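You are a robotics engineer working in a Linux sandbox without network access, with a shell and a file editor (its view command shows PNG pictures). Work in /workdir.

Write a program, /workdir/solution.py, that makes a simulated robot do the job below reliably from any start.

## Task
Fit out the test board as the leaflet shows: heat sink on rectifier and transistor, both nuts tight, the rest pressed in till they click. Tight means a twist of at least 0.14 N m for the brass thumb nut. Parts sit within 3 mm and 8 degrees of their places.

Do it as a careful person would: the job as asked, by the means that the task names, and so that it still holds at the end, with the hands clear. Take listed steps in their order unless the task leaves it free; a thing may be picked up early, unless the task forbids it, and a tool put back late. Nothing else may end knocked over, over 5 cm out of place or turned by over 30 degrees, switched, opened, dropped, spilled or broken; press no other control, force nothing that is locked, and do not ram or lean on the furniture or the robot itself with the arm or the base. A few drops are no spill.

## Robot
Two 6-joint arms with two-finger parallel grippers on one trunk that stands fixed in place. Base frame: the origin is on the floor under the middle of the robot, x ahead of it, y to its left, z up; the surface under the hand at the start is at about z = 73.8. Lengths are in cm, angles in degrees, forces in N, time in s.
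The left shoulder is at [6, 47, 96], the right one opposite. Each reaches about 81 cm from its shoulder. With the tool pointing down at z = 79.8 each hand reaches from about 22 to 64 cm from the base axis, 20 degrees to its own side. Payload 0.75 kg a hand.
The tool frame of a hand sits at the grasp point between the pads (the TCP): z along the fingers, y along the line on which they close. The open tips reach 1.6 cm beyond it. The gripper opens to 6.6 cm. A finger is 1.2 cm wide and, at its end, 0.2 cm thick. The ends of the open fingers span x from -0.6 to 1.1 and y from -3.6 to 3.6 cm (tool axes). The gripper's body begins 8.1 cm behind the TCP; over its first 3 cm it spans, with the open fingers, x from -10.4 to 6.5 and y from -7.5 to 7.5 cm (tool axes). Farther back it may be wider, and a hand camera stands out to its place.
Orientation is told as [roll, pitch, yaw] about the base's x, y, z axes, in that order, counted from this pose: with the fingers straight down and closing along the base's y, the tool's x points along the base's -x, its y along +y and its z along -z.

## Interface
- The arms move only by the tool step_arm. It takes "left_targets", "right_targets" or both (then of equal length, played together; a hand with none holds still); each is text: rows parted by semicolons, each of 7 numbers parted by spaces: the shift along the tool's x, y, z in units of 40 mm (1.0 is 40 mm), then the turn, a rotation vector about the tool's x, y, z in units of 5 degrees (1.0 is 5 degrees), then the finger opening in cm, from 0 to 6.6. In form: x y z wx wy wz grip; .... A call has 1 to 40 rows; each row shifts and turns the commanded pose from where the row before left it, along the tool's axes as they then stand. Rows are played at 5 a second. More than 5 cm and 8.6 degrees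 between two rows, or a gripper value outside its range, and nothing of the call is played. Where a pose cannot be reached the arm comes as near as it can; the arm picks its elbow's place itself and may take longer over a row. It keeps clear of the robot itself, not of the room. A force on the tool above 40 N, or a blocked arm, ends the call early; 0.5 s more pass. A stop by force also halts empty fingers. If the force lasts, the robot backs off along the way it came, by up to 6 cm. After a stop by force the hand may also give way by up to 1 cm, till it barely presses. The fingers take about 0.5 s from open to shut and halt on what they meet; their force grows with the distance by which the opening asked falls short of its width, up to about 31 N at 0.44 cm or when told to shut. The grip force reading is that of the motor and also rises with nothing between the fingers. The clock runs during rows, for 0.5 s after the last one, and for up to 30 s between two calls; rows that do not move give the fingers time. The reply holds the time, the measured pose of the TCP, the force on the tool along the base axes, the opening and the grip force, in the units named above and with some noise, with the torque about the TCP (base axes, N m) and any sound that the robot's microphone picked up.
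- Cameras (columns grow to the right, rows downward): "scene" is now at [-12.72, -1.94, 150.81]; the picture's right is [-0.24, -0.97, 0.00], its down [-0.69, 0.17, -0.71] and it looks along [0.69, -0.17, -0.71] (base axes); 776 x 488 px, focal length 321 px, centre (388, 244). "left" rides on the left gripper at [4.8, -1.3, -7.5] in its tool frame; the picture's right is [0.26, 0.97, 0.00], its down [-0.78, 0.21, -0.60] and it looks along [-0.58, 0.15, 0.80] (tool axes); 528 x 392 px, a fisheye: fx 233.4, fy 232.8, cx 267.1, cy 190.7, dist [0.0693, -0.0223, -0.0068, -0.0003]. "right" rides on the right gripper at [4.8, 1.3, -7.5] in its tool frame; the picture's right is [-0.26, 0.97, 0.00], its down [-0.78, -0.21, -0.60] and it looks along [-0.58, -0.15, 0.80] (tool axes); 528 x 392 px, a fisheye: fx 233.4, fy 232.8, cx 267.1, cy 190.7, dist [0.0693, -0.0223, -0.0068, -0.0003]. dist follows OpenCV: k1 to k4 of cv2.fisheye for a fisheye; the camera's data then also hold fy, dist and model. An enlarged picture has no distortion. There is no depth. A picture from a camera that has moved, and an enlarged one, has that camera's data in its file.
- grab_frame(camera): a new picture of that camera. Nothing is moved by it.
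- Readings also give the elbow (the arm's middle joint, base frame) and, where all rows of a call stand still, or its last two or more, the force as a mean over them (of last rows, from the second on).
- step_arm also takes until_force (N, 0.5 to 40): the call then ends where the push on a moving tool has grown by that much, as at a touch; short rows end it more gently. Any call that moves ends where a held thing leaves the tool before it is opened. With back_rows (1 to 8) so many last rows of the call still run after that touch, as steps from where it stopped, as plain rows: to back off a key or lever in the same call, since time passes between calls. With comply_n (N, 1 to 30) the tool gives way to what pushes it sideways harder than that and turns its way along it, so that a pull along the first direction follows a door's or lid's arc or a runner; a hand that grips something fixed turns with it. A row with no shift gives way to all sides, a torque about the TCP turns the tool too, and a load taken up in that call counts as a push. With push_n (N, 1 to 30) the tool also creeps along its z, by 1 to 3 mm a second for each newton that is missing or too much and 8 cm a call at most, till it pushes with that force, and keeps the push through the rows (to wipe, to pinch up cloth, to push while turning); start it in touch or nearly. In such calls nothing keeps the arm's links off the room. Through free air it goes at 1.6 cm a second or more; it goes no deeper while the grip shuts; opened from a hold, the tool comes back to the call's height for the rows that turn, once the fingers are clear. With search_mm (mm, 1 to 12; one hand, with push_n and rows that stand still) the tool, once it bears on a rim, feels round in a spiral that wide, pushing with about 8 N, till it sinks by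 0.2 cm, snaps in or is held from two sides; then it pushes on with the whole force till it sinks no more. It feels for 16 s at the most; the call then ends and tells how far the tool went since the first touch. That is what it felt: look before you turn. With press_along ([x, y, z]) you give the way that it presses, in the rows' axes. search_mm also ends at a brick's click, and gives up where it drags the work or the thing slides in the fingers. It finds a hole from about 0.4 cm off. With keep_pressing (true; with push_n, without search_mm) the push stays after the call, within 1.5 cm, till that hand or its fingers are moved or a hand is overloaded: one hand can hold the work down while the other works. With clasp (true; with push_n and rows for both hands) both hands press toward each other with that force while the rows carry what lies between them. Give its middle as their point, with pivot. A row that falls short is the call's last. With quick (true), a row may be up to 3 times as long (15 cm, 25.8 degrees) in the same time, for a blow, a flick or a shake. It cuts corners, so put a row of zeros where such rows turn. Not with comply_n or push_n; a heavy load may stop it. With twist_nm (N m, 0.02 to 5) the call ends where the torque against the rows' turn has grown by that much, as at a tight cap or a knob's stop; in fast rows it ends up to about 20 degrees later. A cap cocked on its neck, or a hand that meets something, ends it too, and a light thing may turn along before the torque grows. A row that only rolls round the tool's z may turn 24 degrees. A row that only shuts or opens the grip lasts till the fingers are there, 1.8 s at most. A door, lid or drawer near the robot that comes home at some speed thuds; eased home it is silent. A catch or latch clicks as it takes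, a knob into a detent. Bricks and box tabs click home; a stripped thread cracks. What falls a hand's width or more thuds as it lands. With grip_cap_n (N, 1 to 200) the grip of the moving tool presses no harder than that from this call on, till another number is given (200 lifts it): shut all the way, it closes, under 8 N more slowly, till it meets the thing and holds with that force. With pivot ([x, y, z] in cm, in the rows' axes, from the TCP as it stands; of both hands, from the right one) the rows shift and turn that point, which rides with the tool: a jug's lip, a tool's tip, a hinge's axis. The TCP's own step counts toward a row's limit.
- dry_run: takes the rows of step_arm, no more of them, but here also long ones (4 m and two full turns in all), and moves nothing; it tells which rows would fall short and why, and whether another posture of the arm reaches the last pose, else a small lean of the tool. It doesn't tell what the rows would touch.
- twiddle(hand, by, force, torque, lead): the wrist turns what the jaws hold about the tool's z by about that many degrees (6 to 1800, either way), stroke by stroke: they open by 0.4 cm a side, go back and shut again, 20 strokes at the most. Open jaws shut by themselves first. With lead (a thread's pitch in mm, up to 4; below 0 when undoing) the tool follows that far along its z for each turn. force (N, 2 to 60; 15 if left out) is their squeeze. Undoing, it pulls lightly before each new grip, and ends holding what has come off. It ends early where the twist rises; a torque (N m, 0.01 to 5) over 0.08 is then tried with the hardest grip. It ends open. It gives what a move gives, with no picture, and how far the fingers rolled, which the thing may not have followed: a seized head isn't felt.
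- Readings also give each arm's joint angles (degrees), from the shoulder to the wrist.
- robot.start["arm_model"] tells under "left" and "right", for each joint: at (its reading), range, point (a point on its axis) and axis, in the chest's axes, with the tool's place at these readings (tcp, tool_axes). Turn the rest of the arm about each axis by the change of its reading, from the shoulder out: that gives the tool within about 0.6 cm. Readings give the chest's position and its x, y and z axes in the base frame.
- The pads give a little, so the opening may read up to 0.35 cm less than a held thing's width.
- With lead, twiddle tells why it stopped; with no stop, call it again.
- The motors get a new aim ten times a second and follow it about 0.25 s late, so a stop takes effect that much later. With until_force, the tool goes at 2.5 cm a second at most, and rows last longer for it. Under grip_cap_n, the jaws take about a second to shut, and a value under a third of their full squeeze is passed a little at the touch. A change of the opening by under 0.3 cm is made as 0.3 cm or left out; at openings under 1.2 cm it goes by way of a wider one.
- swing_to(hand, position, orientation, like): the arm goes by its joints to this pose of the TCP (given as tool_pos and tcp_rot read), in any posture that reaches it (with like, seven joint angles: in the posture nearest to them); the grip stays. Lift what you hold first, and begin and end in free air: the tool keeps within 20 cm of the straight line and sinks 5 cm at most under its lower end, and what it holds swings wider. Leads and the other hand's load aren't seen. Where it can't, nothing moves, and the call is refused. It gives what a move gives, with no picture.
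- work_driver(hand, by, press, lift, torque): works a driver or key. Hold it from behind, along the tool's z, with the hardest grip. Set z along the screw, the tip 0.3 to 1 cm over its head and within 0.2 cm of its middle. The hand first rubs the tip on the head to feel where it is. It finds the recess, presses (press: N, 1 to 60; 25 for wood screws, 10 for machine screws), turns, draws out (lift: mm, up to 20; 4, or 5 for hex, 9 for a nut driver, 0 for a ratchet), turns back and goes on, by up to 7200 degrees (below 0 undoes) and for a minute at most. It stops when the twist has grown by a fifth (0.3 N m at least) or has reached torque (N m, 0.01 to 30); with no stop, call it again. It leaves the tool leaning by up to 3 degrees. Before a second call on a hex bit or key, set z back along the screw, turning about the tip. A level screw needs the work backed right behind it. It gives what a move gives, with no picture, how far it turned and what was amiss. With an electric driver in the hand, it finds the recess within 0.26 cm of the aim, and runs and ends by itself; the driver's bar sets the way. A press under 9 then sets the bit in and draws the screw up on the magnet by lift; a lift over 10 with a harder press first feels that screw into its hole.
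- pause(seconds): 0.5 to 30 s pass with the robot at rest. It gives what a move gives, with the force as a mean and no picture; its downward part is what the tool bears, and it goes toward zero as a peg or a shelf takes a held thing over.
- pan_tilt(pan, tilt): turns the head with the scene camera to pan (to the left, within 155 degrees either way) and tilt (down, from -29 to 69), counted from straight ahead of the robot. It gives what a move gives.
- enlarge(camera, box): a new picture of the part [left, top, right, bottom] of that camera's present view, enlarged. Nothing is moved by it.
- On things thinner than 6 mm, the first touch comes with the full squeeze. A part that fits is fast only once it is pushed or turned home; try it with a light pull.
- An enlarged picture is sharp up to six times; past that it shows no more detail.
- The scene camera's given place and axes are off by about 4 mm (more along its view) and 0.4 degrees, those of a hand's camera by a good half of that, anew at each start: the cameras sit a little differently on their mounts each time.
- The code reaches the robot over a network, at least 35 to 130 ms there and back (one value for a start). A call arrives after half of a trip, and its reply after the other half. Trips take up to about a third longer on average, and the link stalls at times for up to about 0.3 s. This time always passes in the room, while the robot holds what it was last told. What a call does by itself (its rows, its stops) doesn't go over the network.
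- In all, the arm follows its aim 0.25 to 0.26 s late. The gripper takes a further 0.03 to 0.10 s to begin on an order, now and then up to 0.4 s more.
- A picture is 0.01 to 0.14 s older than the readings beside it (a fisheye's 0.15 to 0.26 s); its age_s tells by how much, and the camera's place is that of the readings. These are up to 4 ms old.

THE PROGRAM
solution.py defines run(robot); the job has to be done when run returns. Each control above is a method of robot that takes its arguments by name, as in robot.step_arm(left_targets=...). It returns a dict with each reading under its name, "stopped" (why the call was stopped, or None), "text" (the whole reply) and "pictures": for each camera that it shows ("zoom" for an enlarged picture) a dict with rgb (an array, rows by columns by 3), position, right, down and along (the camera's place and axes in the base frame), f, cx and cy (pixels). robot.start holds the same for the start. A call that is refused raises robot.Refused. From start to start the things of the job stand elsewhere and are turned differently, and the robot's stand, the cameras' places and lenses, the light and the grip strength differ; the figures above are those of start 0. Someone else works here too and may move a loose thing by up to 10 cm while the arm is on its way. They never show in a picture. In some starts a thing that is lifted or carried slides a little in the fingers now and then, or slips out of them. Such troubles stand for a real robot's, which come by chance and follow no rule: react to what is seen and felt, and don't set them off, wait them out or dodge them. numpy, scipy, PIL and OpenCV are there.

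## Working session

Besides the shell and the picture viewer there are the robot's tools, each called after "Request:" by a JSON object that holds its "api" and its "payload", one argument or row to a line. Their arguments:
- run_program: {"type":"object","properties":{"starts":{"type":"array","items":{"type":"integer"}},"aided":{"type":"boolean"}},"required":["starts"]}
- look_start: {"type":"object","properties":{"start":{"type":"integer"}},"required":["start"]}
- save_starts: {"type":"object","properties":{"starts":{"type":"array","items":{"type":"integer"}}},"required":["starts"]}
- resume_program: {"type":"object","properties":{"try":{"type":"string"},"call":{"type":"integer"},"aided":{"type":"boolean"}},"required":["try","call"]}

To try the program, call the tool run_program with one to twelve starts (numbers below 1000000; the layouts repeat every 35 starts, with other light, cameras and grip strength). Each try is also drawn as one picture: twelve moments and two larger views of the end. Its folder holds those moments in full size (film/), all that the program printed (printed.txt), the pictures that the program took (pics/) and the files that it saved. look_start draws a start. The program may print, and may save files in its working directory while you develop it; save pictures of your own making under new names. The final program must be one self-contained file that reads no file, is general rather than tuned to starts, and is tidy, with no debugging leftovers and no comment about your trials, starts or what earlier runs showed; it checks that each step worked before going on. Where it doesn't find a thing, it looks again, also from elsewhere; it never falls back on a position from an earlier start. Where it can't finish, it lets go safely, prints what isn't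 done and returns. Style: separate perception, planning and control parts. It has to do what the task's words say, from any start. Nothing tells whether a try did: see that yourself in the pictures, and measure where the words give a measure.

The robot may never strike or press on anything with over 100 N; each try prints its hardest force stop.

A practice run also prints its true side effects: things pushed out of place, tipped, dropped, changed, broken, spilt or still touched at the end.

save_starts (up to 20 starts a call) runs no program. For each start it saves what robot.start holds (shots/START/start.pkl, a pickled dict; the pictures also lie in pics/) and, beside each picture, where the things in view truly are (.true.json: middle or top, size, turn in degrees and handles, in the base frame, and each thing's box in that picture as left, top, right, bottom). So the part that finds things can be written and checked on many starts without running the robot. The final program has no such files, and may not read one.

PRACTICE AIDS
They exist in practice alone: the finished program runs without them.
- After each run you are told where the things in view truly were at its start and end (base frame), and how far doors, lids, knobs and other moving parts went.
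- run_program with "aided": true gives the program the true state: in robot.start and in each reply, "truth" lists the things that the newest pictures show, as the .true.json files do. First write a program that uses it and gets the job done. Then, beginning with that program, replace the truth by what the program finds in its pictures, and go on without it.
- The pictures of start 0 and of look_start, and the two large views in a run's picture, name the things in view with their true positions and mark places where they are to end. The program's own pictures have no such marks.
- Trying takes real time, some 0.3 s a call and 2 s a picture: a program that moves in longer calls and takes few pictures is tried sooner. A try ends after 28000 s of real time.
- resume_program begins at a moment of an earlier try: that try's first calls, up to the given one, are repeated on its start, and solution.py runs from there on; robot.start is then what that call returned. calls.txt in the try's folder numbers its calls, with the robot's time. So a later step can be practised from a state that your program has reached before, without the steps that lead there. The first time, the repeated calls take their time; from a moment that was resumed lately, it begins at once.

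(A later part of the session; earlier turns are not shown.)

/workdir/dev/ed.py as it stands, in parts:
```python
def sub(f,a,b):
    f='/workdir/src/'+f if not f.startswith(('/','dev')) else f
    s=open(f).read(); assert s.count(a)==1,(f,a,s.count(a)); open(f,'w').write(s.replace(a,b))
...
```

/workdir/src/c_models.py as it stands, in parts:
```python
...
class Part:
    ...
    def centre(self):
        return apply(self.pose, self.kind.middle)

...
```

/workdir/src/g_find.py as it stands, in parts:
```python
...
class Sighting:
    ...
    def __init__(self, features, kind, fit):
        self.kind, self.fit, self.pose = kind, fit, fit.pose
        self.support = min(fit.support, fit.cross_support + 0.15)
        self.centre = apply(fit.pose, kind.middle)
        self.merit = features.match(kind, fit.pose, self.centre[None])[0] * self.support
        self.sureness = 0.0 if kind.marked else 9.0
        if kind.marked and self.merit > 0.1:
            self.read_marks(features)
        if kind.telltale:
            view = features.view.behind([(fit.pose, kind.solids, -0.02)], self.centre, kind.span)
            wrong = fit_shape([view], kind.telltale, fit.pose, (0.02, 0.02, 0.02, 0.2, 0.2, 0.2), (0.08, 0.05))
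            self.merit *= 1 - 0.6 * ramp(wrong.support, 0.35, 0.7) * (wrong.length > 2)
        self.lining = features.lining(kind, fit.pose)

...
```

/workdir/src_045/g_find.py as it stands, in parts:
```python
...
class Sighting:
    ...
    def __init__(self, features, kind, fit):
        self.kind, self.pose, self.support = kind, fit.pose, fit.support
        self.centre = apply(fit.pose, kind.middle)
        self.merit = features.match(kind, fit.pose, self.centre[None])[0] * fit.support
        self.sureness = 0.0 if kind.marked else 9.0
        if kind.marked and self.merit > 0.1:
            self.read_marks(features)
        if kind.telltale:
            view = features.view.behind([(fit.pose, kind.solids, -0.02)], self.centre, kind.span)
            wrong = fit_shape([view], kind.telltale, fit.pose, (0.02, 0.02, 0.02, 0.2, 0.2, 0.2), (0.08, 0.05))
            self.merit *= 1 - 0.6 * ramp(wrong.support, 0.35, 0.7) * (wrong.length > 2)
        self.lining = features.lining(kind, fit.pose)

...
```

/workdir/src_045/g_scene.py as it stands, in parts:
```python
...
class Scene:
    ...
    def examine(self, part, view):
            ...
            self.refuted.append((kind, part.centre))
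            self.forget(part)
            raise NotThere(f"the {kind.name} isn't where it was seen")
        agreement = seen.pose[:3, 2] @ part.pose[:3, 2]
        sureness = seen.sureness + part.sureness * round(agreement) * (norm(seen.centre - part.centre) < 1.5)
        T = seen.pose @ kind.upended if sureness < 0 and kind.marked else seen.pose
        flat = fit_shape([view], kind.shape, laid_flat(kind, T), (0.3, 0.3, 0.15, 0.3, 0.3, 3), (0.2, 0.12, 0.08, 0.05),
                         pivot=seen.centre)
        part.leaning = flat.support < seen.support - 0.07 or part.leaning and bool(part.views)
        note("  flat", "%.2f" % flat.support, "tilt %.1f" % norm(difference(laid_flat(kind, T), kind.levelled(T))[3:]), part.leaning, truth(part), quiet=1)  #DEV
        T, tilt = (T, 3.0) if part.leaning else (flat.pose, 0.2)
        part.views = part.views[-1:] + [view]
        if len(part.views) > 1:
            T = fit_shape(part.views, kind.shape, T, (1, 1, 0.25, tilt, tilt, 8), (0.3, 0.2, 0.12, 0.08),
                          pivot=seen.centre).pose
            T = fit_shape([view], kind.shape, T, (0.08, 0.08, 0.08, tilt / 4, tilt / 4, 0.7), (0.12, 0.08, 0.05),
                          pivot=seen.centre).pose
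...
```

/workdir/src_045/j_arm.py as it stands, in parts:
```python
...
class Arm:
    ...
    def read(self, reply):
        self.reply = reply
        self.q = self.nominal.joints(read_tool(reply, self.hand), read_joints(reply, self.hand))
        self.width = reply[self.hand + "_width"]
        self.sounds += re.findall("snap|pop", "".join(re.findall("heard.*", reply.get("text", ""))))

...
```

```bash
cd /workdir && cat src/g_scene.py
```

```text
# =============================================================================================
# Perception: what is known of the scene
# =============================================================================================

class Mishap(Exception):
    """A step didn't work out; the text tells what was seen or felt."""


class Unreachable(Mishap):
    """No hand can get where it would have to."""


class NotThere(Mishap):
    """A close look doesn't bear out where a part was thought to be."""


class Slip(Mishap):
    """A move ended as a thing left the fingers."""


def arm_bodies(arm):
    """An arm's fingers, hand and forearm as bodies that hide things."""
    tool, points, _ = arm.chain.frames(arm.q)
    forearm = Solid(np.vstack([end + block((5.0, 5.0, 5.0)).corners for end in points[2:4]]))
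    return ([(tool @ pose(None, (0, side * arm.width / 2, 0)), FINGERS[side], 0.12) for side in (-1, 1)],
            [(tool, PALM + [LENS], 0.3), (np.eye(4), [forearm], 0.0)])


class Scene:
    """Takes the pictures, and keeps the list of parts and their poses up to date from them."""

    AREA = np.array([[-22.0, -52.0], [7.0, 31.0]])
    WIDE_AREA = np.array([[-23.0, -60.0], [13.0, 33.0]])

    def __init__(self, robot, rig, arms):
        self.robot, self.rig, self.arms = robot, rig, arms
        self.lenses = {name: View(picture) for name, picture in robot.start["pictures"].items()}
        self.greys = {name: np.zeros((0, 3)) for name in self.lenses}
        self.parts, self.refuted = [], []

    def cast(self, camera):
        """How much too strongly a camera shows red, green and blue."""
        greys = self.greys[camera]
        return np.clip(np.median(greys / greys.mean(1)[:, None], 0), 0.78, 1.28) if len(greys) > 60 else np.ones(3)

    def learn_cast(self, view, board):
        """Keeps the tones in which a view shows the grey mat around the board."""
        spots = apply(board, MAT_SPOTS)
        tones = sample(view.image, view.project(spots[view.shows(spots)]))
        self.greys[view.camera] = np.vstack([self.greys[view.camera], tones[(tones.min(1) > 30) & (tones.max(1) < 245)]])

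    def look(self, camera, point, size):
        """An enlarged view of so many cm around a point."""
        lens = self.lenses[camera]
        joints = None if camera == "scene" else self.arms[camera].q
        lens.pose = self.rig.camera(camera, lens.reading if joints is None else joints)
        half = size / 2 / norm(point - lens.eye) * lens.focal[0] * (lens.size / lens.size[1] if joints is None else 1)
        half = np.clip(half, lens.size / 13 if joints is None else 30, lens.size / 2 - 1 if joints is None else 130)
        middle = np.clip(lens.project(point), half, lens.size - half)
        reply = self.robot.enlarge(camera=camera, box=np.r_[middle - half, middle + half].astype(int).tolist())
        view = self.rig.view(reply["pictures"]["zoom"], camera, joints)
        view.cast = self.cast(camera)
        bodies = []
        for hand, arm in self.arms.items():
            fingers, rest = arm_bodies(arm)
            bodies += fingers + ([] if hand == camera else rest)
        return view.behind(bodies, point, size)

    def look_at(self, camera, part):
        return self.look(camera, part.centre, part.kind.span + 3.0)

    def others(self, part):
        return [other for other in self.parts if other is not part]

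    def screened(self, view, part, centre=None):
        """A view with the things in its way that may hide a part."""
        bodies = [(other.pose, other.kind.solids, 0.06) for other in self.others(part)]
        bodies += [(self.rig.board, BOARD_BODIES, -0.03)]
        return view.behind(bodies, part.centre if centre is None else centre, part.kind.span / 2 + 1.0)

    def find_board(self):
        """A first guess of the board's pose from the head's camera, which is then turned to the work."""
        view = self.rig.view(self.robot.grab_frame(camera="scene")["pictures"]["scene"], "scene")
        board = search_board(view, pose(turn("z", -90), (52.0, 5.0, BOARD_HEIGHT)), (24, 18), range(-12, 13, 3))
        self.rig.first_guess = board
        self.robot.pan_tilt(pan=math.degrees(math.atan2(board[1, 3] - 9, board[0, 3])), tilt=53)
        self.lenses["scene"] = View(self.robot.grab_frame(camera="scene")["pictures"]["scene"])
        if not self.sight_board("scene"):
            raise Mishap("the board isn't seen")

    def sight_board(self, camera):
        """Calibrates a camera, and its arm, by one more view of the board. False if that isn't seen well."""
        T = self.rig.board
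        view = self.look(camera, T[:3, 3], 23.0)
        T = search_board(view, T, (4, 4), range(-9, 10))
        T = fit_shape([view], BOARD_SHAPE, T, (1, 1, 0.05, 0.5, 0.5, 5), (0.5, 0.4, 0.3, 0.3)).pose
        fit = fit_shape([view], BOARD_SHAPE, T, (1, 1, 1, 5, 5, 5), (0.4, 0.3, 0.3, 0.2, 0.2, 0.12, 0.08, 0.05, 0.05))
        if fit.support > 0.45:
            self.learn_cast(view, fit.pose)
            self.rig.add(view, fit)
            self.rig.solve()
        return fit.support > 0.45

    def on_board(self, spots):
        local = apply(inverse(self.rig.board), np.c_[spots, np.zeros(len(spots))])
        return (np.abs(local[:, :2]) < np.array(BOARD_FRAME) / 2).all(1)

    def open_places(self):
        return [place for place in PLACES if all(part.place is not place for part in self.parts)]

    def missing(self):
        """The kinds of those parts that the leaflet asks for and that aren't known to be anywhere."""
        kinds = [place.kind for place in PLACES]
        for part in self.parts:
            kinds.remove(part.kind)
        return kinds

    def loose(self, kind):
        return [part for part in self.parts if part.kind is kind and not part.place]

    def scan_points(self):
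        """Points spread over the table, those near the board first."""
        steps = sorted(itertools.product((-14.0, 2.0), np.arange(-48.0, 33.0, 16.0)), key=norm)
        return [self.rig.board[:3, 3] + (x, y, -1.0) for x, y in steps]

    def overview(self):
        """Features of enlarged pictures that cover the table."""
        points = [self.rig.board[:3, 3] + (x, y, -1.0) for x in (-14.0, 0.0) for y in (-42.0, -22.0, -2.0, 18.0)]
        return [Features(self.look("scene", point, 24.0), point) for point in points]

    def survey(self, pictures):
        """Finds all loose parts anew. Those that lie as before keep what is known of them."""
        known = [part for part in self.parts if not part.place]
        self.parts = [part for part in self.parts if part.place]
        self.search(pictures, known=known)

    def search(self, pictures, anyhow=False, known=()):
        """Looks for the missing parts on the table; anyhow also looks farther, on the board and for odd poses."""
        low, high = self.rig.board[:2, 3] + (self.WIDE_AREA if anyhow else self.AREA)
        sightings = []
        for kind in dict.fromkeys(self.missing()):
            sightings += search_area(pictures, kind, low, high, lambda spots: ~self.on_board(spots), FLOOR_GUESS, anyhow)
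            sightings += self.search_on_board(pictures, kind) if anyhow else []

        def as_before(sighting):
            return next((part for part in known if part.views and part.kind is sighting.kind
                         and norm(part.centre - sighting.centre) < 0.7), None)

        for sighting in sorted(sightings, key=lambda sighting: -sighting.merit - 0.3 * bool(as_before(sighting))):
            part = as_before(sighting) or Part(sighting.kind, sighting.pose, 0.5 * sighting.sureness)
            refuted = sum(kind is part.kind and norm(at - part.centre) < max(1.0, kind.span / 4)
                          for kind, at in self.refuted)
            if (part.kind in self.missing() and sighting.merit > (0.2 if anyhow or part.views else 0.3) + 0.25 * refuted
                    and not any(overlap(part, other) for other in self.parts)):
                self.parts.append(part)
                note("seen", part.kind.name, part.centre, round(sighting.merit, 2), round(part.sureness, 1), quiet=1)  #DEV

    def search_on_board(self, pictures, kind):
        """Sightings of a kind of part that rests on the board, or on what stands there, or is in its place."""
        corners = self.rig.board[:2, 3] + np.array([[-0.5], [0.5]]) * BOARD_FRAME[::-1]
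        terrain, body = Terrain(self.rig.board, self.parts), skin(kind.solids, 0.3)
        sightings = [sighting for height in (0.0, 0.6, 1.6) for sighting in
                     search_area(pictures, kind, *corners, self.on_board, BOARD_HEIGHT + height, True, 3)
                     if terrain.over(apply(sighting.pose, body), 0.2).min() < 0.15]
        return sightings + [sighting for features in pictures for sighting in self.search_places(features, kind)]

    def search_places(self, features, kind, near=None):
        """Sightings of a kind of part that sits, well or askew, in an open place: in any that is shown, or near a point."""
        starts = [self.rig.board @ T for place in self.open_places() if place.kind is kind
                  for T in place.ways_to_sit(place.pose)]
        return [refined(features, kind, T, 0.16) for T in starts if features.view.shows(apply(T, UP * kind.size[2]), 12)[0]
                and (near is None or norm(apply(T, kind.middle) - near) < 1.5)]

    def forget(self, part):
        self.parts = self.others(part)

    def examine(self, part, view):
        """Corrects the pose of a loose part, and which end is its top, from a close view."""
        view, kind = self.screened(view, part), part.kind
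        features = Features(view, part.centre, 0.5)
        height = part.corners[:, 2].min()
        height = height if height > TABLE_HEIGHT + 0.8 else FLOOR_GUESS
        options = [refined(features, kind, part.pose, 1.0)]
        if (not part.views or part.sureness < 0.9 or options[0].support < 0.8
                or norm(options[0].centre - part.centre) > 0.45):
            options += other_ways(features, kind, part.centre, height) + self.search_places(features, kind, part.centre)
        options = sorted(options, key=lambda sighting: -sighting.rank)[:4]
        seen = max(options, key=lambda sighting: sighting.rank * (1 + 2 * backing(part.views, sighting)))
        if backing(part.views, seen) < 0.5:
            part.views = []
        rivals = [rival for other in KINDS.values() if other.colour == kind.colour and other is not kind
                  and not part.views and not part.sureness > 2 and abs(other.span - kind.span) < 1.0
                  for rival in other_ways(features, other, part.centre, height)]
        note("examine", kind.name, "merit %.2f sup %.2f sure %.1f" % (seen.merit, seen.support, seen.sureness), seen.centre - part.centre, "back %.2f" % backing(part.views, seen), max([round(r.merit, 2) for r in rivals], default=""), show=(view, kind, seen.pose))  #DEV
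        if (seen.merit < 0.17 or seen.support < 0.5 or any(rival.merit > 1.2 * seen.merit for rival in rivals)
                or any(overlap(seen, other) for other in self.others(part) if other.place)):
            self.refuted.append((kind, part.centre))
            self.forget(part)
            raise NotThere(f"the {kind.name} isn't where it was seen")
        agreement = seen.pose[:3, 2] @ part.pose[:3, 2]
        sureness = seen.sureness + part.sureness * round(agreement) * (norm(seen.centre - part.centre) < 1.5)
        T = seen.pose @ kind.upended if sureness < 0 and kind.marked else seen.pose
        flat = fit_shape([view], kind.shape, laid_flat(kind, T), (0.3, 0.3, 0.15, 0.3, 0.3, 3), (0.2, 0.12, 0.08, 0.05),
                         pivot=seen.centre)
        part.leaning = flat.support < seen.fit.support - 0.07 or part.leaning and bool(part.views)
        note("  flat", "%.2f" % flat.support, "tilt %.1f" % norm(difference(laid_flat(kind, T), kind.levelled(T))[3:]), part.leaning, truth(part), quiet=1)  #DEV
        T, tilt = (T, 3.0) if part.leaning else (flat.pose, 0.2)
        part.views = part.views[-1:] + [view]
        if len(part.views) > 1:
            T = fit_shape(part.views, kind.shape, T, (1, 1, 0.25, tilt, tilt, 8), (0.3, 0.2, 0.12, 0.08),
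                          pivot=seen.centre).pose
            T = fit_shape([view], kind.shape, T, (0.08, 0.08, 0.08, tilt / 4, tilt / 4, 0.7), (0.12, 0.08, 0.05),
                          pivot=seen.centre).pose
        part.pose, part.sureness, part.support = kind.levelled(T), abs(sureness), seen.support

    def board_seen(self, view):
        """The board's pose as a view shows it."""
        board = self.rig.board
        screened = view.behind([(part.pose, part.kind.solids, 0.1) for part in self.parts], board[:3, 3], 16.0)
        spread = (0.1, 0.1, 0.1, 0.1, 0.1, 0.2) if view.camera == "scene" else (0.25, 0.25, 0.15, 0.3, 0.3, 0.6)
        fit = fit_shape([screened], BOARD_SHAPE, board, spread, (0.4, 0.3, 0.2, 0.12, 0.08, 0.05, 0.05))
        note("  board", view.camera, difference(fit.pose, board), "sup %.2f len %.0f" % (fit.support, fit.length), quiet=1)  #DEV
        return fit.pose if fit.support > 0.47 and fit.length > 5 else board

    def board_view(self, camera, point, size):
        """A view of a spot on the board, with the board's pose as it shows it."""
        view = self.look(camera, point, size)
        return view, self.board_seen(view)

    def board_overview(self):
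        return self.board_view("scene", self.rig.board[:3, 3] + UP, 21.0)

    def fit_on_board(self, views, part, expected, spread, pivot=None):
        """The fit of a part, in the board's frame, to such views."""
        views = [self.screened(view, part).within(board) for view, board in views]
        fit = fit_shape(views, part.kind.with_lid, expected, spread, (0.3, 0.2, 0.12, 0.08, 0.05, 0.05), pivot=pivot)
        note("on board" if pivot is not None else "  board part", part.kind.name, difference(fit.pose, expected), "sd", np.sqrt(np.diag(fit.covariance))[:3], "sup %.2f len %.1f" % (fit.support, fit.length), truth(part), show=(views[-1], part.kind, fit.pose) if pivot is not None else None, quiet=pivot is None)  #DEV
        return fit

    def see_held(self, hold):
        """Corrects how a part sits in a hand from that hand's camera, and returns the view."""
        arm, part = hold.arm, hold.part
        view = self.look(arm.hand, part.centre - UP, max(part.kind.span + 3.0, 9.0))
        fit = found_in_hand(view.within(arm.tool), part.kind, hold.first_grip)
        change = difference(fit.pose, hold.first_grip)
        note("in hand", change, "sup %.2f len %.1f" % (fit.support, fit.length), show=(view, part.kind, arm.tool @ fit.pose))  #DEV
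        if fit.support > 0.35:
            hold.grip = fit.pose
            if norm(change[:3]) > 0.3 or norm(change[3:]) > 3:
                hold.first_grip = fit.pose
        hold.follow()
        return view

    def see_over_board(self, hold):
        """The fit of a held part in the board's frame, from pictures that show both."""
        views = [self.see_held(hold), self.look("scene", hold.part.centre, 18.0)]
        views = [(view, self.board_seen(view)) for view in views]
        into_board = inverse(views[0][1])
        return self.fit_on_board(views, hold.part, into_board @ hold.part.pose, (0.15, 0.15, 0.15, 1, 1, 1),
                                 apply(into_board @ hold.arm.tool, TIP))

    def see_in_place(self, part, place, views):
        """Corrects the pose of a part that should sit in a place; True if it does and rests on no wall."""
        kind = part.kind
        guesses = place.ways_to_sit(inverse(self.rig.board) @ part.pose)
        fits = [self.fit_on_board(views, part, guess, (0.12, 0.12, 0.1, 2, 2, 3)) for guess in guesses]
        pictures = [Features(self.screened(view, part).within(board), place.at) for view, board in views]
        fit = max(fits, key=lambda fit: fit.support + 0.04 * (fit is fits[0])
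                  + 0.5 * np.mean([features.lining(kind, fit.pose) for features in pictures]))
        part.pose = self.rig.board @ fit.pose
        miss = norm(apply(fit.pose, kind.middle) - apply(guesses[0], kind.middle))
        note("in place?", kind.name, fits.index(fit), np.array([f.support for f in fits]), np.array([np.mean([F.lining(kind, f.pose) for F in pictures]) for f in fits]), difference(fit.pose, guesses[0]), truth(part))  #DEV
        return fit.support > 0.45 and miss < 0.28 and angle_between(fit.pose[:3, 2], UP) < 4.0

    def see_nut(self, nut, place, views):
        """Corrects the pose of a nut that should be on its stud, and tells how high it stands; None if it isn't there."""
        fits = [self.fit_on_board(views, nut, shifted(place.pose, UP * height), (0.03, 0.03, 0.2, 0.3, 0.3, 0.3))
                for height in (0.1, 0.55, 1.0)]
        fit = max(fits, key=lambda fit: fit.support)
        nut.pose = self.rig.board @ fit.pose
        return fit.pose[2, 3] - place.at[2] if fit.support > 0.5 else None

    def review(self):
        """Forgets those parts that were put in their places and are now seen not to be there."""
        views = [self.board_overview()]
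        placed = [part for part in self.parts if part.place]
        last_step = max((part.place.step for part in placed), default=0)
        for part in placed:
            if part.place.fixing == SCREWED:
                there = self.see_nut(part, part.place, views) is not None
            elif part.place.fixing == LAID:
                there = part.place.step < last_step or self.see_in_place(part, part.place, views)
            else:
                fit = self.fit_on_board(views, part, inverse(self.rig.board) @ part.pose, (0.1, 0.1, 0.1, 2, 2, 2))
                there = fit.support > 0.35 or fit.length < 4
            if not there:
                print(f"The {part.kind.name} is no longer in its place.")
                self.forget(part)

    def see_flutes(self, nut, hand):
        """The angle at which the flutes of a nut stand, as a complex number that goes round once for each flute."""
        view = self.look(hand, nut.centre, 4.0)
        T = fit_shape([view], nut.kind.shape, nut.pose, (0.2, 0.2, 0.1, 0.3, 0.3, 0.1)).pose
        ring = circle(2.08, 360)
        flank = np.array([T[:3, 3] + ring + UP * height for height in np.arange(0.6, 1.1, 0.1)])
        facing = (unit(view.eye - flank[-1]) * unit(ring)).sum(1) > 0.12
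        facing &= view.shows(flank[0]) & view.shows(flank[-1])
        tones = np.log(sample(view.image, view.project(flank)) + 25.0).mean(0)
        steps = np.linalg.norm(np.roll(tones, 1, 0) - np.roll(tones, -1, 0), axis=1)[facing]
        steps = steps / (steps + np.median(steps) * 2 + 1e-6) if len(steps) else steps
        waves = ((ring[facing] @ (1, 1j, 0)) / 1.04) ** FLUTES
        return (steps - steps.sum() / max(len(steps), 1)) @ waves


def overlap(one, other):
    """Whether the middle of either part lies in or close by the other."""
    return any(solid.depth(apply(inverse(a.pose), b.centre)) < 0.4 * b.kind.size.min()
               for a, b in ((one, other), (other, one)) for solid in a.kind.solids)
```

```bash
cd /workdir && cat src/k_skills.py
```

```text
# =============================================================================================
# Control: handling parts
# =============================================================================================

class Hold:
    """A part between an arm's fingers; grip is its pose in the tool's frame, first_grip that since it last slid."""

    def __init__(self, arm, part, grip, width):
        self.arm, self.part, self.width = arm, part, width
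        self.grip = self.first_grip = grip

    def follow(self):
        self.part.pose = self.arm.tool @ self.grip

    def tool_for(self, T, height=0.0):
        """The tool's pose with which the part is at a pose, or so far over it."""
        return shifted(T, UP * height) @ inverse(self.grip)

    @property
    def firm(self):
        return abs(self.arm.width - self.width + 0.1) < 0.45 * min(1.0, self.width)

    def renew(self):
        """Shuts the fingers once more, and tells whether the part is still between them, however turned."""
        self.arm.set_fingers(0.0)
        if not self.firm and self.arm.width > 0.5:
            self.width = self.arm.width + 0.1
        return self.firm


class Worker:
    """The skills: moving about, picking parts up, setting them down and fixing them in their places."""

    PARKING = {"left": pose(TOOL_DOWN, (30.0, 44.0, 105.0)), "right": pose(TOOL_DOWN, (30.0, -44.0, 105.0))}
    TOUCH, NUDGE, PRESSES, HARD_PRESS = 2.5, 7.0, (15.0, 21.0, 27.0), 33.0
    GENTLE_GRIP, FULL_GRIP = 8.0, 200.0

    def __init__(self, rig, arms, scene, planner):
        self.rig, self.arms, self.scene, self.planner = rig, arms, scene, planner
        self.hold, self.wrenches, self.nuts_tight = None, {}, False
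        self.clicked, self.jammed = set(), set()

    def terrain(self):
        """Everything but a held part; a blanket lies over the table while no part is known."""
        parts = self.scene.others(self.hold and self.hold.part)
        return Terrain(self.rig.board, parts, TABLE_HEIGHT + 5.0 * (not self.scene.parts))

    def parked(self, arm):
        return norm(arm.tool[:3, 3] - self.PARKING[arm.hand][:3, 3]) < 6

    def park(self, arm):
        """Takes an arm out of the way, where it also sheds the drift that many calls leave in its commanded pose."""
        q = arm.chain.posture(self.PARKING[arm.hand])
        if not self.parked(arm):
            self.go(arm, q, FULL_OPENING)
        if arm.calls > 10:
            arm.swing(q)

    def clear_view(self):
        for arm in self.arms.values():
            self.park(arm)

    def go(self, arm, q, opening=None):
        points = [finger_points(arm.width), finger_points(opening or arm.width), PALM_POINTS]
        if self.hold and self.hold.arm is arm:
            points.append(apply(self.hold.grip, skin(self.hold.part.kind.solids, 0.5)))
        if arm.chain.room(q) < -4:
            raise Mishap("a pose is out of reach")
        arm.follow(route(arm.chain, arm.q, q, self.terrain(), np.vstack(points)), opening=opening)

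    def travel(self, arm, q, opening=None):
        """Takes an arm to a posture over all things, with the other arm out of the way."""
        for other in self.arms.values():
            if other is not arm or arm.calls > 40 and not self.hold:
                self.park(other)
        self.go(arm, q, opening)

    def close_look(self, point, span, axis=None, shunned=()):
        """Takes a hand's camera to a point, and returns the view."""
        hand, q = self.planner.viewpoint(point, span, self.terrain(), self.arms, axis, shunned)
        self.travel(self.arms[hand], q, FULL_OPENING)
        return self.scene.look(hand, point, span + 4.0)

    def inspect(self, part):
        """Unless it is known how a part lies, looks at it closely, from more sides if need be."""
        eyes = [view.eye for view in part.views]
        for count in range(0 if part.views and part.sureness >= 0.9 else 4):
            axis = part.pose[:3, 2] if part.sureness < 1 and count < 2 else None
            view = self.close_look(part.centre, part.kind.span, axis, eyes)
            self.scene.examine(part, view)
            eyes.append(view.eye)
            if part.well_known:
                return

    def pick(self, part, transfer):
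        """Takes hold of a part. False if it turns out to lie otherwise than was planned for."""
        arm, kind = self.arms[transfer.hand], part.kind
        tool = transfer.start @ transfer.grasp
        height = part.corners[:, 2].max() + 1.3 - apply(tool, TIP)[2]
        opening = min(FULL_OPENING, transfer.width + self.planner.ROOM_TO_PICK)
        self.travel(arm, arm.chain.posture(shifted(tool, UP * height)), opening)
        self.scene.examine(part, self.scene.look_at(arm.hand, part))
        start = kind.nearest_like(part.pose, transfer.start)
        change = difference(start, transfer.start)
        if norm(change[:3]) > 0.5 or norm(change[3:]) > 8:
            return False
        tool = start @ transfer.grasp
        arm.follow(arm.line(shifted(tool, UP * height), tool))
        miss = arm.close_in(tool)
        note("arrive", miss, difference(arm.tool, tool)[3:])  #DEV
        part.views = []
        if norm(miss[:2]) > 0.38 or abs(miss[2]) > 0.45:
            raise Mishap(f"the fingers didn't get down around the {kind.name}")
        for squeeze in (self.GENTLE_GRIP, self.FULL_GRIP):
            arm.set_fingers(0.0, grip_cap_n=squeeze)
            note("width", squeeze, arm.width, round(transfer.width, 2), arm.reply[arm.hand + "_grasp_force"])  #DEV
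            grip = inverse(arm.tool) @ start
            grip[1, 3] -= apply(grip @ transfer.grasp, TIP)[1]
            hold, width = Hold(arm, part, grip, transfer.width), arm.width
            if not hold.firm:
                arm.set_fingers(opening, grip_cap_n=self.FULL_GRIP)
                raise Mishap(f"the fingers closed to {width:.1f} cm on the {kind.name}")
        self.hold = hold
        return True

    def carry(self, T, height):
        """Takes the held part to a height over a pose and looks how it now sits in the fingers."""
        hold = self.hold
        self.travel(hold.arm, hold.arm.chain.posture(hold.tool_for(T, height)))
        hold.follow()
        if not hold.firm:
            raise Mishap(f"the {hold.part.kind.name} has slipped")
        self.scene.see_held(hold)
        if not np.isfinite(self.planner.cost_to_leave(hold, T[None], self.terrain())[0]):
            note("would collide or not reach")  #DEV
            if self.planner.strain(hold.arm.hand, hold.tool_for(T, 0.6)) == np.inf:
                raise Mishap(f"the {hold.part.kind.name} has turned in the fingers")

    def lower(self, T, top, bottom, force):
        """Lowers the held part gently between two heights over a pose, and tells how far from that pose it stops."""
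        hold, arm = self.hold, self.hold.arm
        above = hold.tool_for(T, top)
        clear = shifted(arm.tool, UP * max(0.0, top - difference(arm.tool @ hold.grip, T)[2]))
        path = [arm.line(clear, above, above, step=0.3), arm.line(hold.tool_for(T, bottom), step=0.15, start=above)]
        arm.bear_down(np.vstack(path), force)
        hold.follow()
        if not hold.firm:
            raise Mishap(f"the {hold.part.kind.name} has slipped")
        return difference(hold.part.pose, T)[:3]

    def release(self, room):
        """Opens the fingers and lifts them off the part."""
        hold, arm = self.hold, self.hold.arm
        arm.relax()
        hold.follow()
        arm.set_fingers(min(FULL_OPENING, hold.width + room))
        self.hold = None
        with contextlib.suppress(Slip):
            arm.rise(hold.part.corners[:, 2].max() + 1.5 - apply(arm.tool, TIP)[2])
        arm.regain()

    def put_down(self, T):
        """Sets the held part on the table and sees how it stands."""
        hold = self.hold
        self.carry(T, 1.6)
        off = self.lower(T, 0.6, -0.15, 1.5)
        note("put down", off)  #DEV
        if off[2] > 0.6:
            raise Mishap(f"the {hold.part.kind.name} met something over the table")
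        self.release(self.planner.ROOM_TO_PICK)
        self.scene.examine(hold.part, self.scene.look_at(hold.arm.hand, hold.part))

    def set_aside(self):
        """Sets the held part down at a free spot: in a way that it can rest or, failing that, as it is held."""
        hold, kind = self.hold, self.hold.part.kind
        hold.arm.rise(2.5)
        hold.follow()
        self.scene.see_held(hold)
        terrain = self.terrain()
        poses = (np.array(self.planner.staging_poses(kind, terrain, RESTS[kind]))[:, None] @ kind.alike).reshape(-1, 4, 4)
        costs = self.planner.cost_to_leave(hold, poses, terrain)
        if not np.isfinite(costs.min()):
            poses = np.array(self.planner.staging_poses(kind, terrain, [standing(kind, hold.part.pose[:3, :3])]))
            costs = self.planner.cost_to_leave(hold, poses, terrain)
        if not np.isfinite(costs.min()):
            raise Mishap(f"there is no way to set the {kind.name} down")
        self.put_down(poses[costs.argmin()])

    def touch_rim(self, seat, entry):
        """Sets the held part down beside the opening; tells its height there, and how far it drifted on the way."""
        aside = unit(self.hold.arm.tool[:3, 1] * (1, 1, 0))
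        aside *= 0.45 if aside @ seat[:3, 2] > -0.02 else -0.45
        for level in entry - np.array([0.0, 0.2, 0.4]):
            off = self.lower(shifted(seat, aside), level + 0.45, level - 0.2, self.TOUCH)
            note(" rim", aside[:2], "->", off[:2], "z %.2f" % (off[2] - entry), truth(self.hold.part))  #DEV
            if level - 0.22 < off[2] < entry + 0.45:
                return off[2], off * (0.4, 0.4, 0)
        raise Mishap(f"the {self.hold.part.kind.name} doesn't come to rest where it should")

    def feel_way_in(self, place, goal):
        """Brings the held part into the mouth of its socket or onto its studs, and returns its seat's pose."""
        hold, arm = self.hold, self.hold.arm
        seat = self.rig.board @ goal
        self.carry(seat, place.entry + 1.6)
        enough = min(0.33, 0.75 * place.entry)
        for _ in range(3):
            arm.follow(arm.line(shifted(arm.tool, UP * 0.3), hold.tool_for(seat, place.entry + 0.6)))
            hold.follow()
            fit = self.scene.see_over_board(hold)
            frame = hold.part.pose @ inverse(fit.pose)
            seat = frame @ goal
            hunch = Hunch(frame[:3, :3] @ fit.covariance[:3, :3] @ frame[:3, :3].T,
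                          unit(hold.part.centre - apply(arm.tool, CAMERA_PLACES[arm.hand])))
            rim, drift = self.touch_rim(seat, place.entry)
            hunch.add_height(rim - place.entry + 0.04)
            for count in range(6):
                aim = hunch.best_aim()
                above = shifted(seat, aim - drift)
                off = self.lower(above, rim + 0.4, rim - 0.12, self.TOUCH) + aim - drift
                note(" peck", aim[:2], "->", off[:2], "drop %.2f" % (rim - off[2]), difference(hold.part.pose, seat)[3:], truth(hold.part, place))  #DEV
                if 0.08 < rim - off[2] < enough:
                    push = self.NUDGE if place.fixing == CLICKED else self.TOUCH
                    arm.bear_down(arm.line(hold.tool_for(above, rim - 0.45), step=0.15), push)
                    hold.follow()
                    off = difference(hold.part.pose, seat)[:3]
                    note("  on", off[:2], "drop %.2f" % (rim - off[2]), truth(hold.part, place))  #DEV
                    enough = max(0.2, enough - 0.04 * (count > 0))
                if rim - off[2] > enough:
                    return shifted(seat, off * (1, 1, 0) + UP * (rim - place.entry))
                hunch.add_miss(off)
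                rim = min(max(rim, off[2] - 0.1), place.entry + 0.3)
                drift += (off - aim) * (1, 1, 0) / (count + 3)
        raise Mishap(f"the {hold.part.kind.name} didn't go into its place")

    def sink(self, seat, force, kept=0.0):
        """Pushes the held part on down to its seat, and tells how high over that it stays."""
        hold, arm = self.hold, self.hold.arm
        arm.bear_down(arm.line(hold.tool_for(seat, -0.05), step=0.15), force, 3, kept)
        hold.follow()
        note(" sink", force, difference(hold.part.pose, seat), arm.sounds, truth(hold.part))  #DEV
        return difference(hold.part.pose, seat)[2]

    def set_in(self, place, goal, force):
        """Brings the held part all the way into its place, and returns its seat's pose."""
        for _ in range(3):
            seat = self.feel_way_in(place, goal)
            if self.sink(seat, force) < (0.22 if place.fixing == LAID else 0.3):
                return seat
            self.hold.arm.rise(place.entry + 0.5)
        raise Mishap(f"the {place.kind.name} doesn't go down in its place")

    def check_seat(self, part, place, hand):
        """Looks from a hand, and then from the head with the arms out of the way, whether a part is in its place."""
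        views = [self.scene.board_view(hand, part.centre, part.kind.span + 7.0)]
        self.clear_view()
        if not self.scene.see_in_place(part, place, views + [self.scene.board_overview()]):
            self.jammed.add(place)
            raise Mishap(f"the {part.kind.name} isn't seen in its place")

    def lay(self, place, goal):
        part, arm = self.hold.part, self.hold.arm
        seat = self.set_in(place, goal, self.TOUCH)
        if angle_between(goal[:3, 2], UP) > 1:
            downhill = unit(seat[:3, 2] * (1, 1, 0))
            arm.bear_down(arm.line(shifted(arm.tool, 0.2 * downhill), step=0.07), 1.0, kept=1.0)
        self.release(self.planner.ROOM_TO_FREE)
        self.check_seat(part, place, arm.hand)

    def click(self, place, goal):
        """Presses the held part in, no harder than it needs; a last push on its top follows if the grip won't do."""
        part, arm = self.hold.part, self.hold.arm
        arm.sounds = []
        try:
            seat, kept = self.set_in(place, goal, self.NUDGE + 2.0), self.NUDGE
            for force in self.PRESSES:
                if not arm.heard_click:
                    self.sink(seat, force, kept)
                    kept = force
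        except Mishap:
            if not arm.heard_click:
                raise
        self.release(self.planner.ROOM_TO_FREE)
        if arm.heard_click:
            part.pose = self.rig.board @ goal
            self.clicked.add(place)
        else:
            self.check_seat(part, place, arm.hand)
            if not self.press_top(part, place):
                raise Mishap(f"the {part.kind.name} didn't click")

    def poise(self, spot, terrain):
        """Takes shut fingertips over a spot; returns the arm, and the tool's pose with which they would touch it."""
        hand, tool = self.planner.pusher(spot, terrain)
        arm = self.arms[hand]
        self.travel(arm, arm.chain.posture(shifted(tool, UP * 1.5)), 0.0)
        return arm, tool

    def drag(self, part):
        """Draws a part that can't be taken where it lies a little way into the open, with fingertips on its top."""
        terrain = Terrain(self.rig.board, self.scene.others(part))
        spot, way = self.planner.way_out(part, terrain)
        (arm, tool), centre = self.poise(spot, terrain), part.centre
        self.scene.examine(part, self.scene.look_at(arm.hand, part))
        tool = shifted(tool, part.centre - centre)
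        arm.follow(arm.line(shifted(tool, UP * 0.4)))
        part.views = []
        arm.bear_down(arm.line(shifted(tool, -UP * 0.1), step=0.15), self.TOUCH)
        note("drag", way, difference(arm.tool, tool), truth(part))  #DEV
        arm.bear_down(arm.line(shifted(arm.tool, way), step=0.2), self.TOUCH, kept=self.TOUCH)
        note("dragged", difference(arm.tool, tool), truth(part))  #DEV
        part.pose = shifted(part.pose, way / 2)
        arm.relax()
        arm.rise(2.0)

    def press_top(self, part, place):
        """Pushes on the top of a part in its place with shut fingers; True if it clicks."""
        for shift in (0.0, 0.25):
            arm, tool = self.poise(apply(part.pose, (shift, 0.0, part.kind.size[2])), self.terrain())
            arm.follow(arm.line(shifted(tool, UP * 0.4)))
            arm.sounds, kept = [], 0.0
            for force in (self.PRESSES[1], self.HARD_PRESS):
                if not arm.heard_click:
                    arm.bear_down(arm.line(shifted(tool, -UP * 0.15), step=0.15), force, 4, kept)
                    note(" top", force, difference(arm.tool, tool), arm.sounds, truth(part))  #DEV
                    kept = force
            arm.relax()
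            arm.rise(2.0)
            if arm.heard_click:
                self.clicked.add(place)
                return True
        self.jammed.add(place)
        return False

    def screw(self, place, goal):
        """Puts the held nut on its stud."""
        nut, arm = self.hold.part, self.hold.arm
        self.feel_way_in(place, shifted(goal, -UP * FIRST_THREAD))
        arm.bear_down(arm.line(shifted(arm.tool, -UP * 0.15)), self.TOUCH)
        self.release(self.planner.ROOM_TO_PICK)
        self.take_on(nut, place)

    def take_on(self, nut, place):
        self.wrenches[place], self.nuts_tight = Wrench(self, nut, place), False

    def fix_as_it_sits(self, part, place):
        """Finishes a part that is found in its place already; False if it isn't there or has to be set in anew."""
        if not part.sits_at(self.rig.board @ place.pose, 0.75 if place.fixing == SCREWED else 0.3):
            return False
        if place in self.jammed:
            self.jammed.remove(place)
            return False
        if place.fixing == SCREWED:
            self.take_on(part, place)
        return place.fixing != CLICKED or place in self.clicked or self.press_top(part, place)

    def tighten_nuts(self):
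        """Tightens both nuts by turns, for one alone would lever the heat sink off the parts under it."""
        first, second = self.wrenches.values()
        first.run_down()
        second.run_down()
        second.tighten(3)
        first.tighten(3)
        second.tighten(5)
        self.nuts_tight = True


class Wrench:
    """Turns a nut on its stud stroke by stroke, and keeps count of how high it stands over the heat sink."""

    NEARLY_DOWN, DOWN = 0.08, 0.05
    TWIST = 0.18

    def __init__(self, worker, nut, place):
        self.worker, self.scene, self.nut, self.place = worker, worker.scene, nut, place
        self.foot = apply(worker.rig.board, place.at)
        self.height, self.shift = FIRST_THREAD, np.zeros(3)
        self.stalls = 0
        self.ratchet = self.arm = None
        self.seen_height()

    def seen_height(self):
        self.worker.clear_view()
        height = self.scene.see_nut(self.nut, self.place, [self.scene.board_overview()])
        note("nut height", height, self.height, truth(self.nut))  #DEV
        if height is None:
            raise Mishap("the nut isn't seen on its stud")
        return height

    def approach(self):
        """Brings the open fingers down around the nut."""
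        worker = self.worker
        self.ratchet = worker.planner.ratchet(self.foot, Terrain(worker.rig.board, self.scene.others(self.nut)))
        self.arm = arm = worker.arms[self.ratchet.hand]
        middle = self.ratchet.poses(2 * self.ratchet.step, self.height)[1]
        worker.travel(arm, arm.chain.posture(shifted(middle, UP * 1.8)), self.ratchet.opening)
        self.shift = apply(self.scene.board_view(arm.hand, self.nut.centre, 12.0)[1], self.place.at) - self.foot
        arm.follow(arm.line(shifted(middle, self.shift + UP * 0.5)))

    def stroke(self, angle):
        """Takes the nut, turns it by up to an angle and lets go."""
        arm, ratchet = self.arm, self.ratchet
        tools = pose(None, self.shift) @ ratchet.poses(angle, self.height)
        way_back = pose(None, self.shift + UP * (max(self.height, 0.0) + 0.3)) @ ratchet.between(arm.tool, tools[0])
        arm.follow(paced(arm.chain.posture(np.concatenate([way_back, tools[:1]]))), familiar=True)
        for _ in range(3):
            miss = apply(arm.tool, TIP) - apply(tools[0], TIP)
            if norm(miss) < 0.25:
                break
            arm.follow(arm.line(shifted(tools[0], UP * 0.4), tools[0]))
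        path = paced(arm.chain.posture(tools))
        push, twist = 2.0 * (self.height > FIRST_THREAD - PITCH), self.TWIST * (self.height < self.DOWN)
        path = np.vstack([path, path[-1]])
        aims = arm.aims(path, [arm.chain.torques(q, push, twist) for q in path])
        arm.set_fingers(0.0)
        if abs(arm.width - self.nut.kind.size[0]) > 0.55:
            arm.set_fingers(ratchet.opening)
            raise Mishap("the fingers don't find the nut on its stud")
        try:
            arm.play(aims)
            self.stalls += self.height < self.DOWN
        except Mishap as mishap:
            print("A stroke on the nut ended early:", mishap)
        note("stroke", "miss", miss, "end", difference(arm.tool, tools[-1])[[0, 1, 2, 5]], "w", arm.width, "Mz", arm.reply[arm.hand + "_moment"][2], "h %.3f" % self.height, (truth(self.nut) or "")[15:])  #DEV
        arm.set_fingers(ratchet.opening)
        self.height -= PITCH * ratchet.step * (len(tools) - 1) / 360
        if arm.astray or arm.calls > 80:
            arm.regain()
            self.approach()

    def run_down(self):
        """Turns the nut down till it is seen to be just short of the heat sink."""
        for _ in range(4):
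            if self.height < self.NEARLY_DOWN + 0.01:
                return
            self.approach()
            while self.height > self.NEARLY_DOWN + 0.005:
                self.stroke((self.height - self.NEARLY_DOWN) / PITCH * 360)
            self.arm.rise(2.5)
            seen = self.seen_height()
            self.height = seen - 0.05 if seen > self.NEARLY_DOWN + 0.15 else self.height
        raise Mishap("the nut doesn't run down its stud")

    def tighten(self, stalls):
        """Turns the nut on till it has withstood the hardest grip in so many strokes in a row.

        Each stroke ends half a flute on, so the flutes show whether the nut has followed.
        """
        if self.stalls >= stalls:
            return
        self.approach()
        before = self.scene.see_flutes(self.nut, self.arm.hand)
        while self.stalls < stalls:
            if self.height < -0.3:
                raise Mishap("the nut doesn't get tight")
            flutes = 0.5 if self.stalls or self.ratchet.stroke < 1.5 * 360 / FLUTES else 1.5
            self.stroke(flutes * 360 / FLUTES)
            after = self.scene.see_flutes(self.nut, self.arm.hand)
            note("flutes", flutes, "%.1f" % (np.degrees(np.angle(after * np.conj(before))) / FLUTES), "%.1f" % abs(after), (truth(self.nut) or "")[5:])  #DEV
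            if abs(np.angle(after * np.conj(before))) > 0.9:
                self.stalls = 0
            before = after
        self.arm.rise(2.5)
```

```bash
cd /workdir && cat src/m_job.py; cat dev/n8.py
```

```text
# =============================================================================================
# The job
# =============================================================================================

class Job:
    """Works through the leaflet, and gets over mishaps by looking again and trying anew."""

    TRIES_IN_A_ROW, TRIES_IN_ALL = 8, 40

    def __init__(self, robot):
        self.troubles = (Mishap, robot.Refused, ValueError)
        self.rig = Rig(robot.start)
        self.arms = {hand: Arm(robot, self.rig, hand) for hand in HANDS}
        self.scene = Scene(robot, self.rig, self.arms)
        self.planner = Planner(self.rig)
        self.worker = Worker(self.rig, self.arms, self.scene, self.planner)
        self.prepared = self.checked = False

    def prepare(self):
        """Clears the view, finds the board, calibrates both arms against it and finds the parts."""
        for hand, arm in self.arms.items():
            arm.swing(arm.chain.posture(Worker.PARKING[hand]))
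        self.scene.find_board()
        for hand, arm in self.arms.items():
            seen = 0
            for q in self.planner.board_views(hand):
                self.worker.travel(arm, q)
                seen += self.scene.sight_board(hand)
            if seen < 2:
                raise Mishap(f"the {hand} hand's camera doesn't show the board")
        self.survey()
        self.prepared = True

    def survey(self):
        self.worker.clear_view()
        pictures = self.scene.overview()
        self.scene.survey(pictures)
        if self.scene.missing():
            self.scene.search(pictures, anyhow=True)
        note("survey: missing", [kind.name for kind in self.scene.missing()])  #DEV

    def searches(self):
        """Looks for the missing parts ever more thoroughly, and yields before and after each look."""
        yield
        for _ in range(2):
            self.survey()
            yield
        for point in self.scene.scan_points():
            with contextlib.suppress(Unreachable):
                self.scene.search([Features(self.worker.close_look(point, 18.0), point)], anyhow=True)
                yield

    def choice(self, place):
        """The loose part that is meant for a place; of two of a kind, the left one goes to the left place."""
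        parts = sorted(self.scene.loose(place.kind), key=lambda part: -part.centre[1])
        rank = sum(other.kind is place.kind and other.at[0] < place.at[0] for other in self.scene.open_places())
        there = [part for part in parts if norm(part.centre - apply(self.rig.board, place.at)) < 2.0]
        return there[0] if there else parts[min(rank, len(parts) - 1)]

    def part_for(self, place):
        """A loose part for a place, which a close look has borne out."""
        for _ in self.searches():
            while self.scene.loose(place.kind):
                with contextlib.suppress(NotThere):
                    part = self.choice(place)
                    self.worker.inspect(part)
                    return part
        raise Mishap(f"no {place.kind.name} is found")

    def bring(self, place):
        """Takes a part to a place, regrasping it on the table as needed, and fixes it there."""
        worker, part = self.worker, self.part_for(place)
        fix = {LAID: worker.lay, SCREWED: worker.screw, CLICKED: worker.click}[place.fixing]
        for _ in range(9):
            worker.inspect(part)
            if worker.fix_as_it_sits(part, place):
                break
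            transfer = self.planner.first_transfer(part, place, self.scene.others(part))
            if not transfer:
                worker.drag(part)
            elif worker.pick(part, transfer):
                if transfer.final:
                    fix(place, inverse(self.rig.board) @ transfer.end)
                    break
                worker.put_down(transfer.end)
        else:
            raise Mishap(f"the {place.kind.name} keeps lying wrong")
        part.place = place

    def free_hands(self):
        """Sets down what is still held, and takes both arms out of the way."""
        worker, hold = self.worker, self.worker.hold
        if hold and not hold.renew():
            worker.hold = None
            self.scene.forget(hold.part)
        for arm in self.arms.values():
            if arm.astray and not (worker.hold and hold.arm is arm):
                arm.set_fingers(min(max(arm.width + 0.8, 3.0), FULL_OPENING), grip_cap_n=Worker.FULL_GRIP)
            arm.regain()
        if worker.hold:
            worker.set_aside()
        worker.clear_view()

    def recover(self):
        """Frees the hands after a mishap, notes where they were, and looks at the board and the table anew."""
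        for hand, arm in self.arms.items():
            if not self.worker.parked(arm):
                self.planner.failures.setdefault(hand, []).append(arm.tool)
        self.free_hands()
        self.scene.review()
        self.survey()

    def advance(self):
        """Does the next thing that the leaflet asks for; at the end, looks whether all is still in place."""
        places = self.scene.open_places()
        step = [place for place in places if place.step == places[0].step]
        if not self.prepared:
            self.prepare()
        elif (not step or step[0].fixing == CLICKED) and not self.worker.nuts_tight:
            self.worker.tighten_nuts()
        elif step:
            self.bring(self.planner.next_place(step, [part for part in self.scene.parts if part.place]))
        else:
            self.worker.clear_view()
            self.scene.review()
            self.checked = not self.scene.open_places()

    def build(self):
        in_a_row = in_all = 0
        while not self.checked and in_a_row < self.TRIES_IN_A_ROW and in_all < self.TRIES_IN_ALL:
            try:
                if in_a_row and self.prepared:
                    self.recover()
                self.advance()
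                in_a_row, self.planner.failures = 0, {}
                on_progress(self)  #DEV
            except self.troubles as trouble:
                in_a_row, in_all = in_a_row + 1, in_all + 1
                print("Trouble:", trouble)
                on_mishap(self)  #DEV

    def give_up(self):
        """Lets go safely and tells what isn't done."""
        for _ in range(2 * self.prepared):
            try:
                self.free_hands()
            except self.troubles as trouble:
                print("Trouble:", trouble)
        undone = [f"{place.kind.name} not in place" for place in self.scene.open_places()]
        undone += ["nuts not tight"] * (not self.worker.nuts_tight)
        print("Not done:", ", ".join(undone) or "the last check of the board")


def run(robot):
    job = Job(robot)
    job.build()
    if job.checked:
        print("The board is fitted out.")
    else:
        job.give_up()
import sys; exec(open('/workdir/dev/lib.py').read()); os.chdir('/tmp')
LOG=[]
def note(*a,**k): LOG.append(a)
def loadd(f):
    (what,now)=Un(open(f,'rb')).load()
    for v in what:
        if isinstance(v,View): v.image=v.image.astype(np.float32)
    return what,now
def redo(run,f):
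    job=runinfo(run)[1]; upgrade(job); sc=job.scene
    (part,view,oth,board),now=loadd(f)
    for v in part.views: v.image=v.image.astype(np.float32)
    sc.parts=[part]
    for k,T,pl in oth: p=Part(k,T); p.place=pl; sc.parts.append(p)
    LOG.clear(); ok=True
    try: _exa(sc,part,view)
    except NotThere: ok=False
    return part,view,ok,[a for a in LOG if a[0]=='examine'][0]
if __name__=='__main__':
  name,step=sys.argv[1],int(sys.argv[2])
  for pat in sys.argv[3:]:
    for d in sorted(glob.glob('/workdir/runs/'+pat)):
        run=d.split('/')[-1]; old={int(l.split()[0]):l for l in open(d+'/log.txt') if ' examine ' in l and (name=='all' or name in l)}; out=[]
        for n in list(old)[::step]:
            part,view,ok,a=redo(run,d+'/dump/exam%04d.pkl'%n); m=re.search(r'merit ([\d.]+) sup ([\d.]+)',old[n]); m2=re.search(r'merit ([\d.]+) sup ([\d.]+)',a[2])
            if name!='all' or float(m[2])-float(m2[2])>0.06 or not ok: out.append('%d%s:%s/%s>%s/%s%s'%(n,part.kind.name[:4]*(name=='all'),m[1][1:],m[2][1:],m2[1][1:],m2[2][1:],'' if ok else 'X'))
        print(run[-3:],len(old),' '.join(out),flush=True)
```

```bash
cd /workdir && cat dev/ed.py && python3 - <<'E'
exec(open('/workdir/dev/ed.py').read())
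sub('g_find.py','''        self.kind, self.fit, self.pose = kind, fit, fit.pose
        self.support = min(fit.support, fit.cross_support + 0.15)
''','''        self.kind, self.pose, self.support = kind, fit.pose, fit.support
        self.least_support = min(fit.support, fit.cross_support + 0.15)
''')
sub('g_find.py','self.centre[None])[0] * self.support','self.centre[None])[0] * self.least_support')
sub('g_scene.py','flat.support < seen.fit.support - 0.07','flat.support < seen.support - 0.07')
sub('g_scene.py','(seen.merit < 0.17 or seen.support < 0.5 or','(seen.merit < 0.17 or seen.least_support < 0.5 or')
sub('g_scene.py','% (seen.merit, seen.support, seen.sureness)','% (seen.merit, seen.least_support, seen.sureness)')
E
(OMP_NUM_THREADS=1 timeout 550 python3 dev/n8.py all 3 '045_start39*' '045_start40*' > /tmp/a1.txt 2>&1 &  OMP_NUM_THREADS=1 timeout 550 python3 dev/n8.py all 3 '045_start42*' '045_start43*' > /tmp/a2.txt 2>&1; wait); cat /tmp/a1.txt /tmp/a2.txt | cut -c1-700
```

```text
def sub(f,a,b):
    f='/workdir/src/'+f if not f.startswith(('/','dev')) else f
    s=open(f).read(); assert s.count(a)==1,(f,a,s.count(a)); open(f,'w').write(s.replace(a,b))
def cut(f,a,b,new):
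    f='/workdir/src/'+f if not f.startswith(('/','dev')) else f
    s=open(f).read(); assert s.count(a)==1,(f,a,s.count(a)); i=s.index(a); j=s.index(b,i+1) if b else len(s); open(f,'w').write(s[:i]+new+s[j:])
392 94 98heat:.26/.54>.11/.39X 112heat:.07/.34>.06/.33X 129heat:.27/.54>.25/.46X 147heat:.53/.81>.13/.21X 158heat:.10/.49>.08/.35X 171heat:.30/.67>.25/.54 205heat:.11/.41>.14/.40X 216heat:.29/.59>.21/.47X 279heat:.23/.52>.21/.47X
398 52 
399 45 
400 59 
404 61 104heat:.50/.80>.47/.63 187nut:.00/.00>.00/.00X 816buzz:.02/.29>.02/.30X
421 60 
422 59 
426 49 740grey:.03/.14>.03/.15X 970cont:.63/.96>.61/.85
428 48 104heat:.49/.78>.48/.63
429 60 107heat:.61/.90>.38/.58
435 60 
436 54 94heat:.50/.79>.47/.61
```

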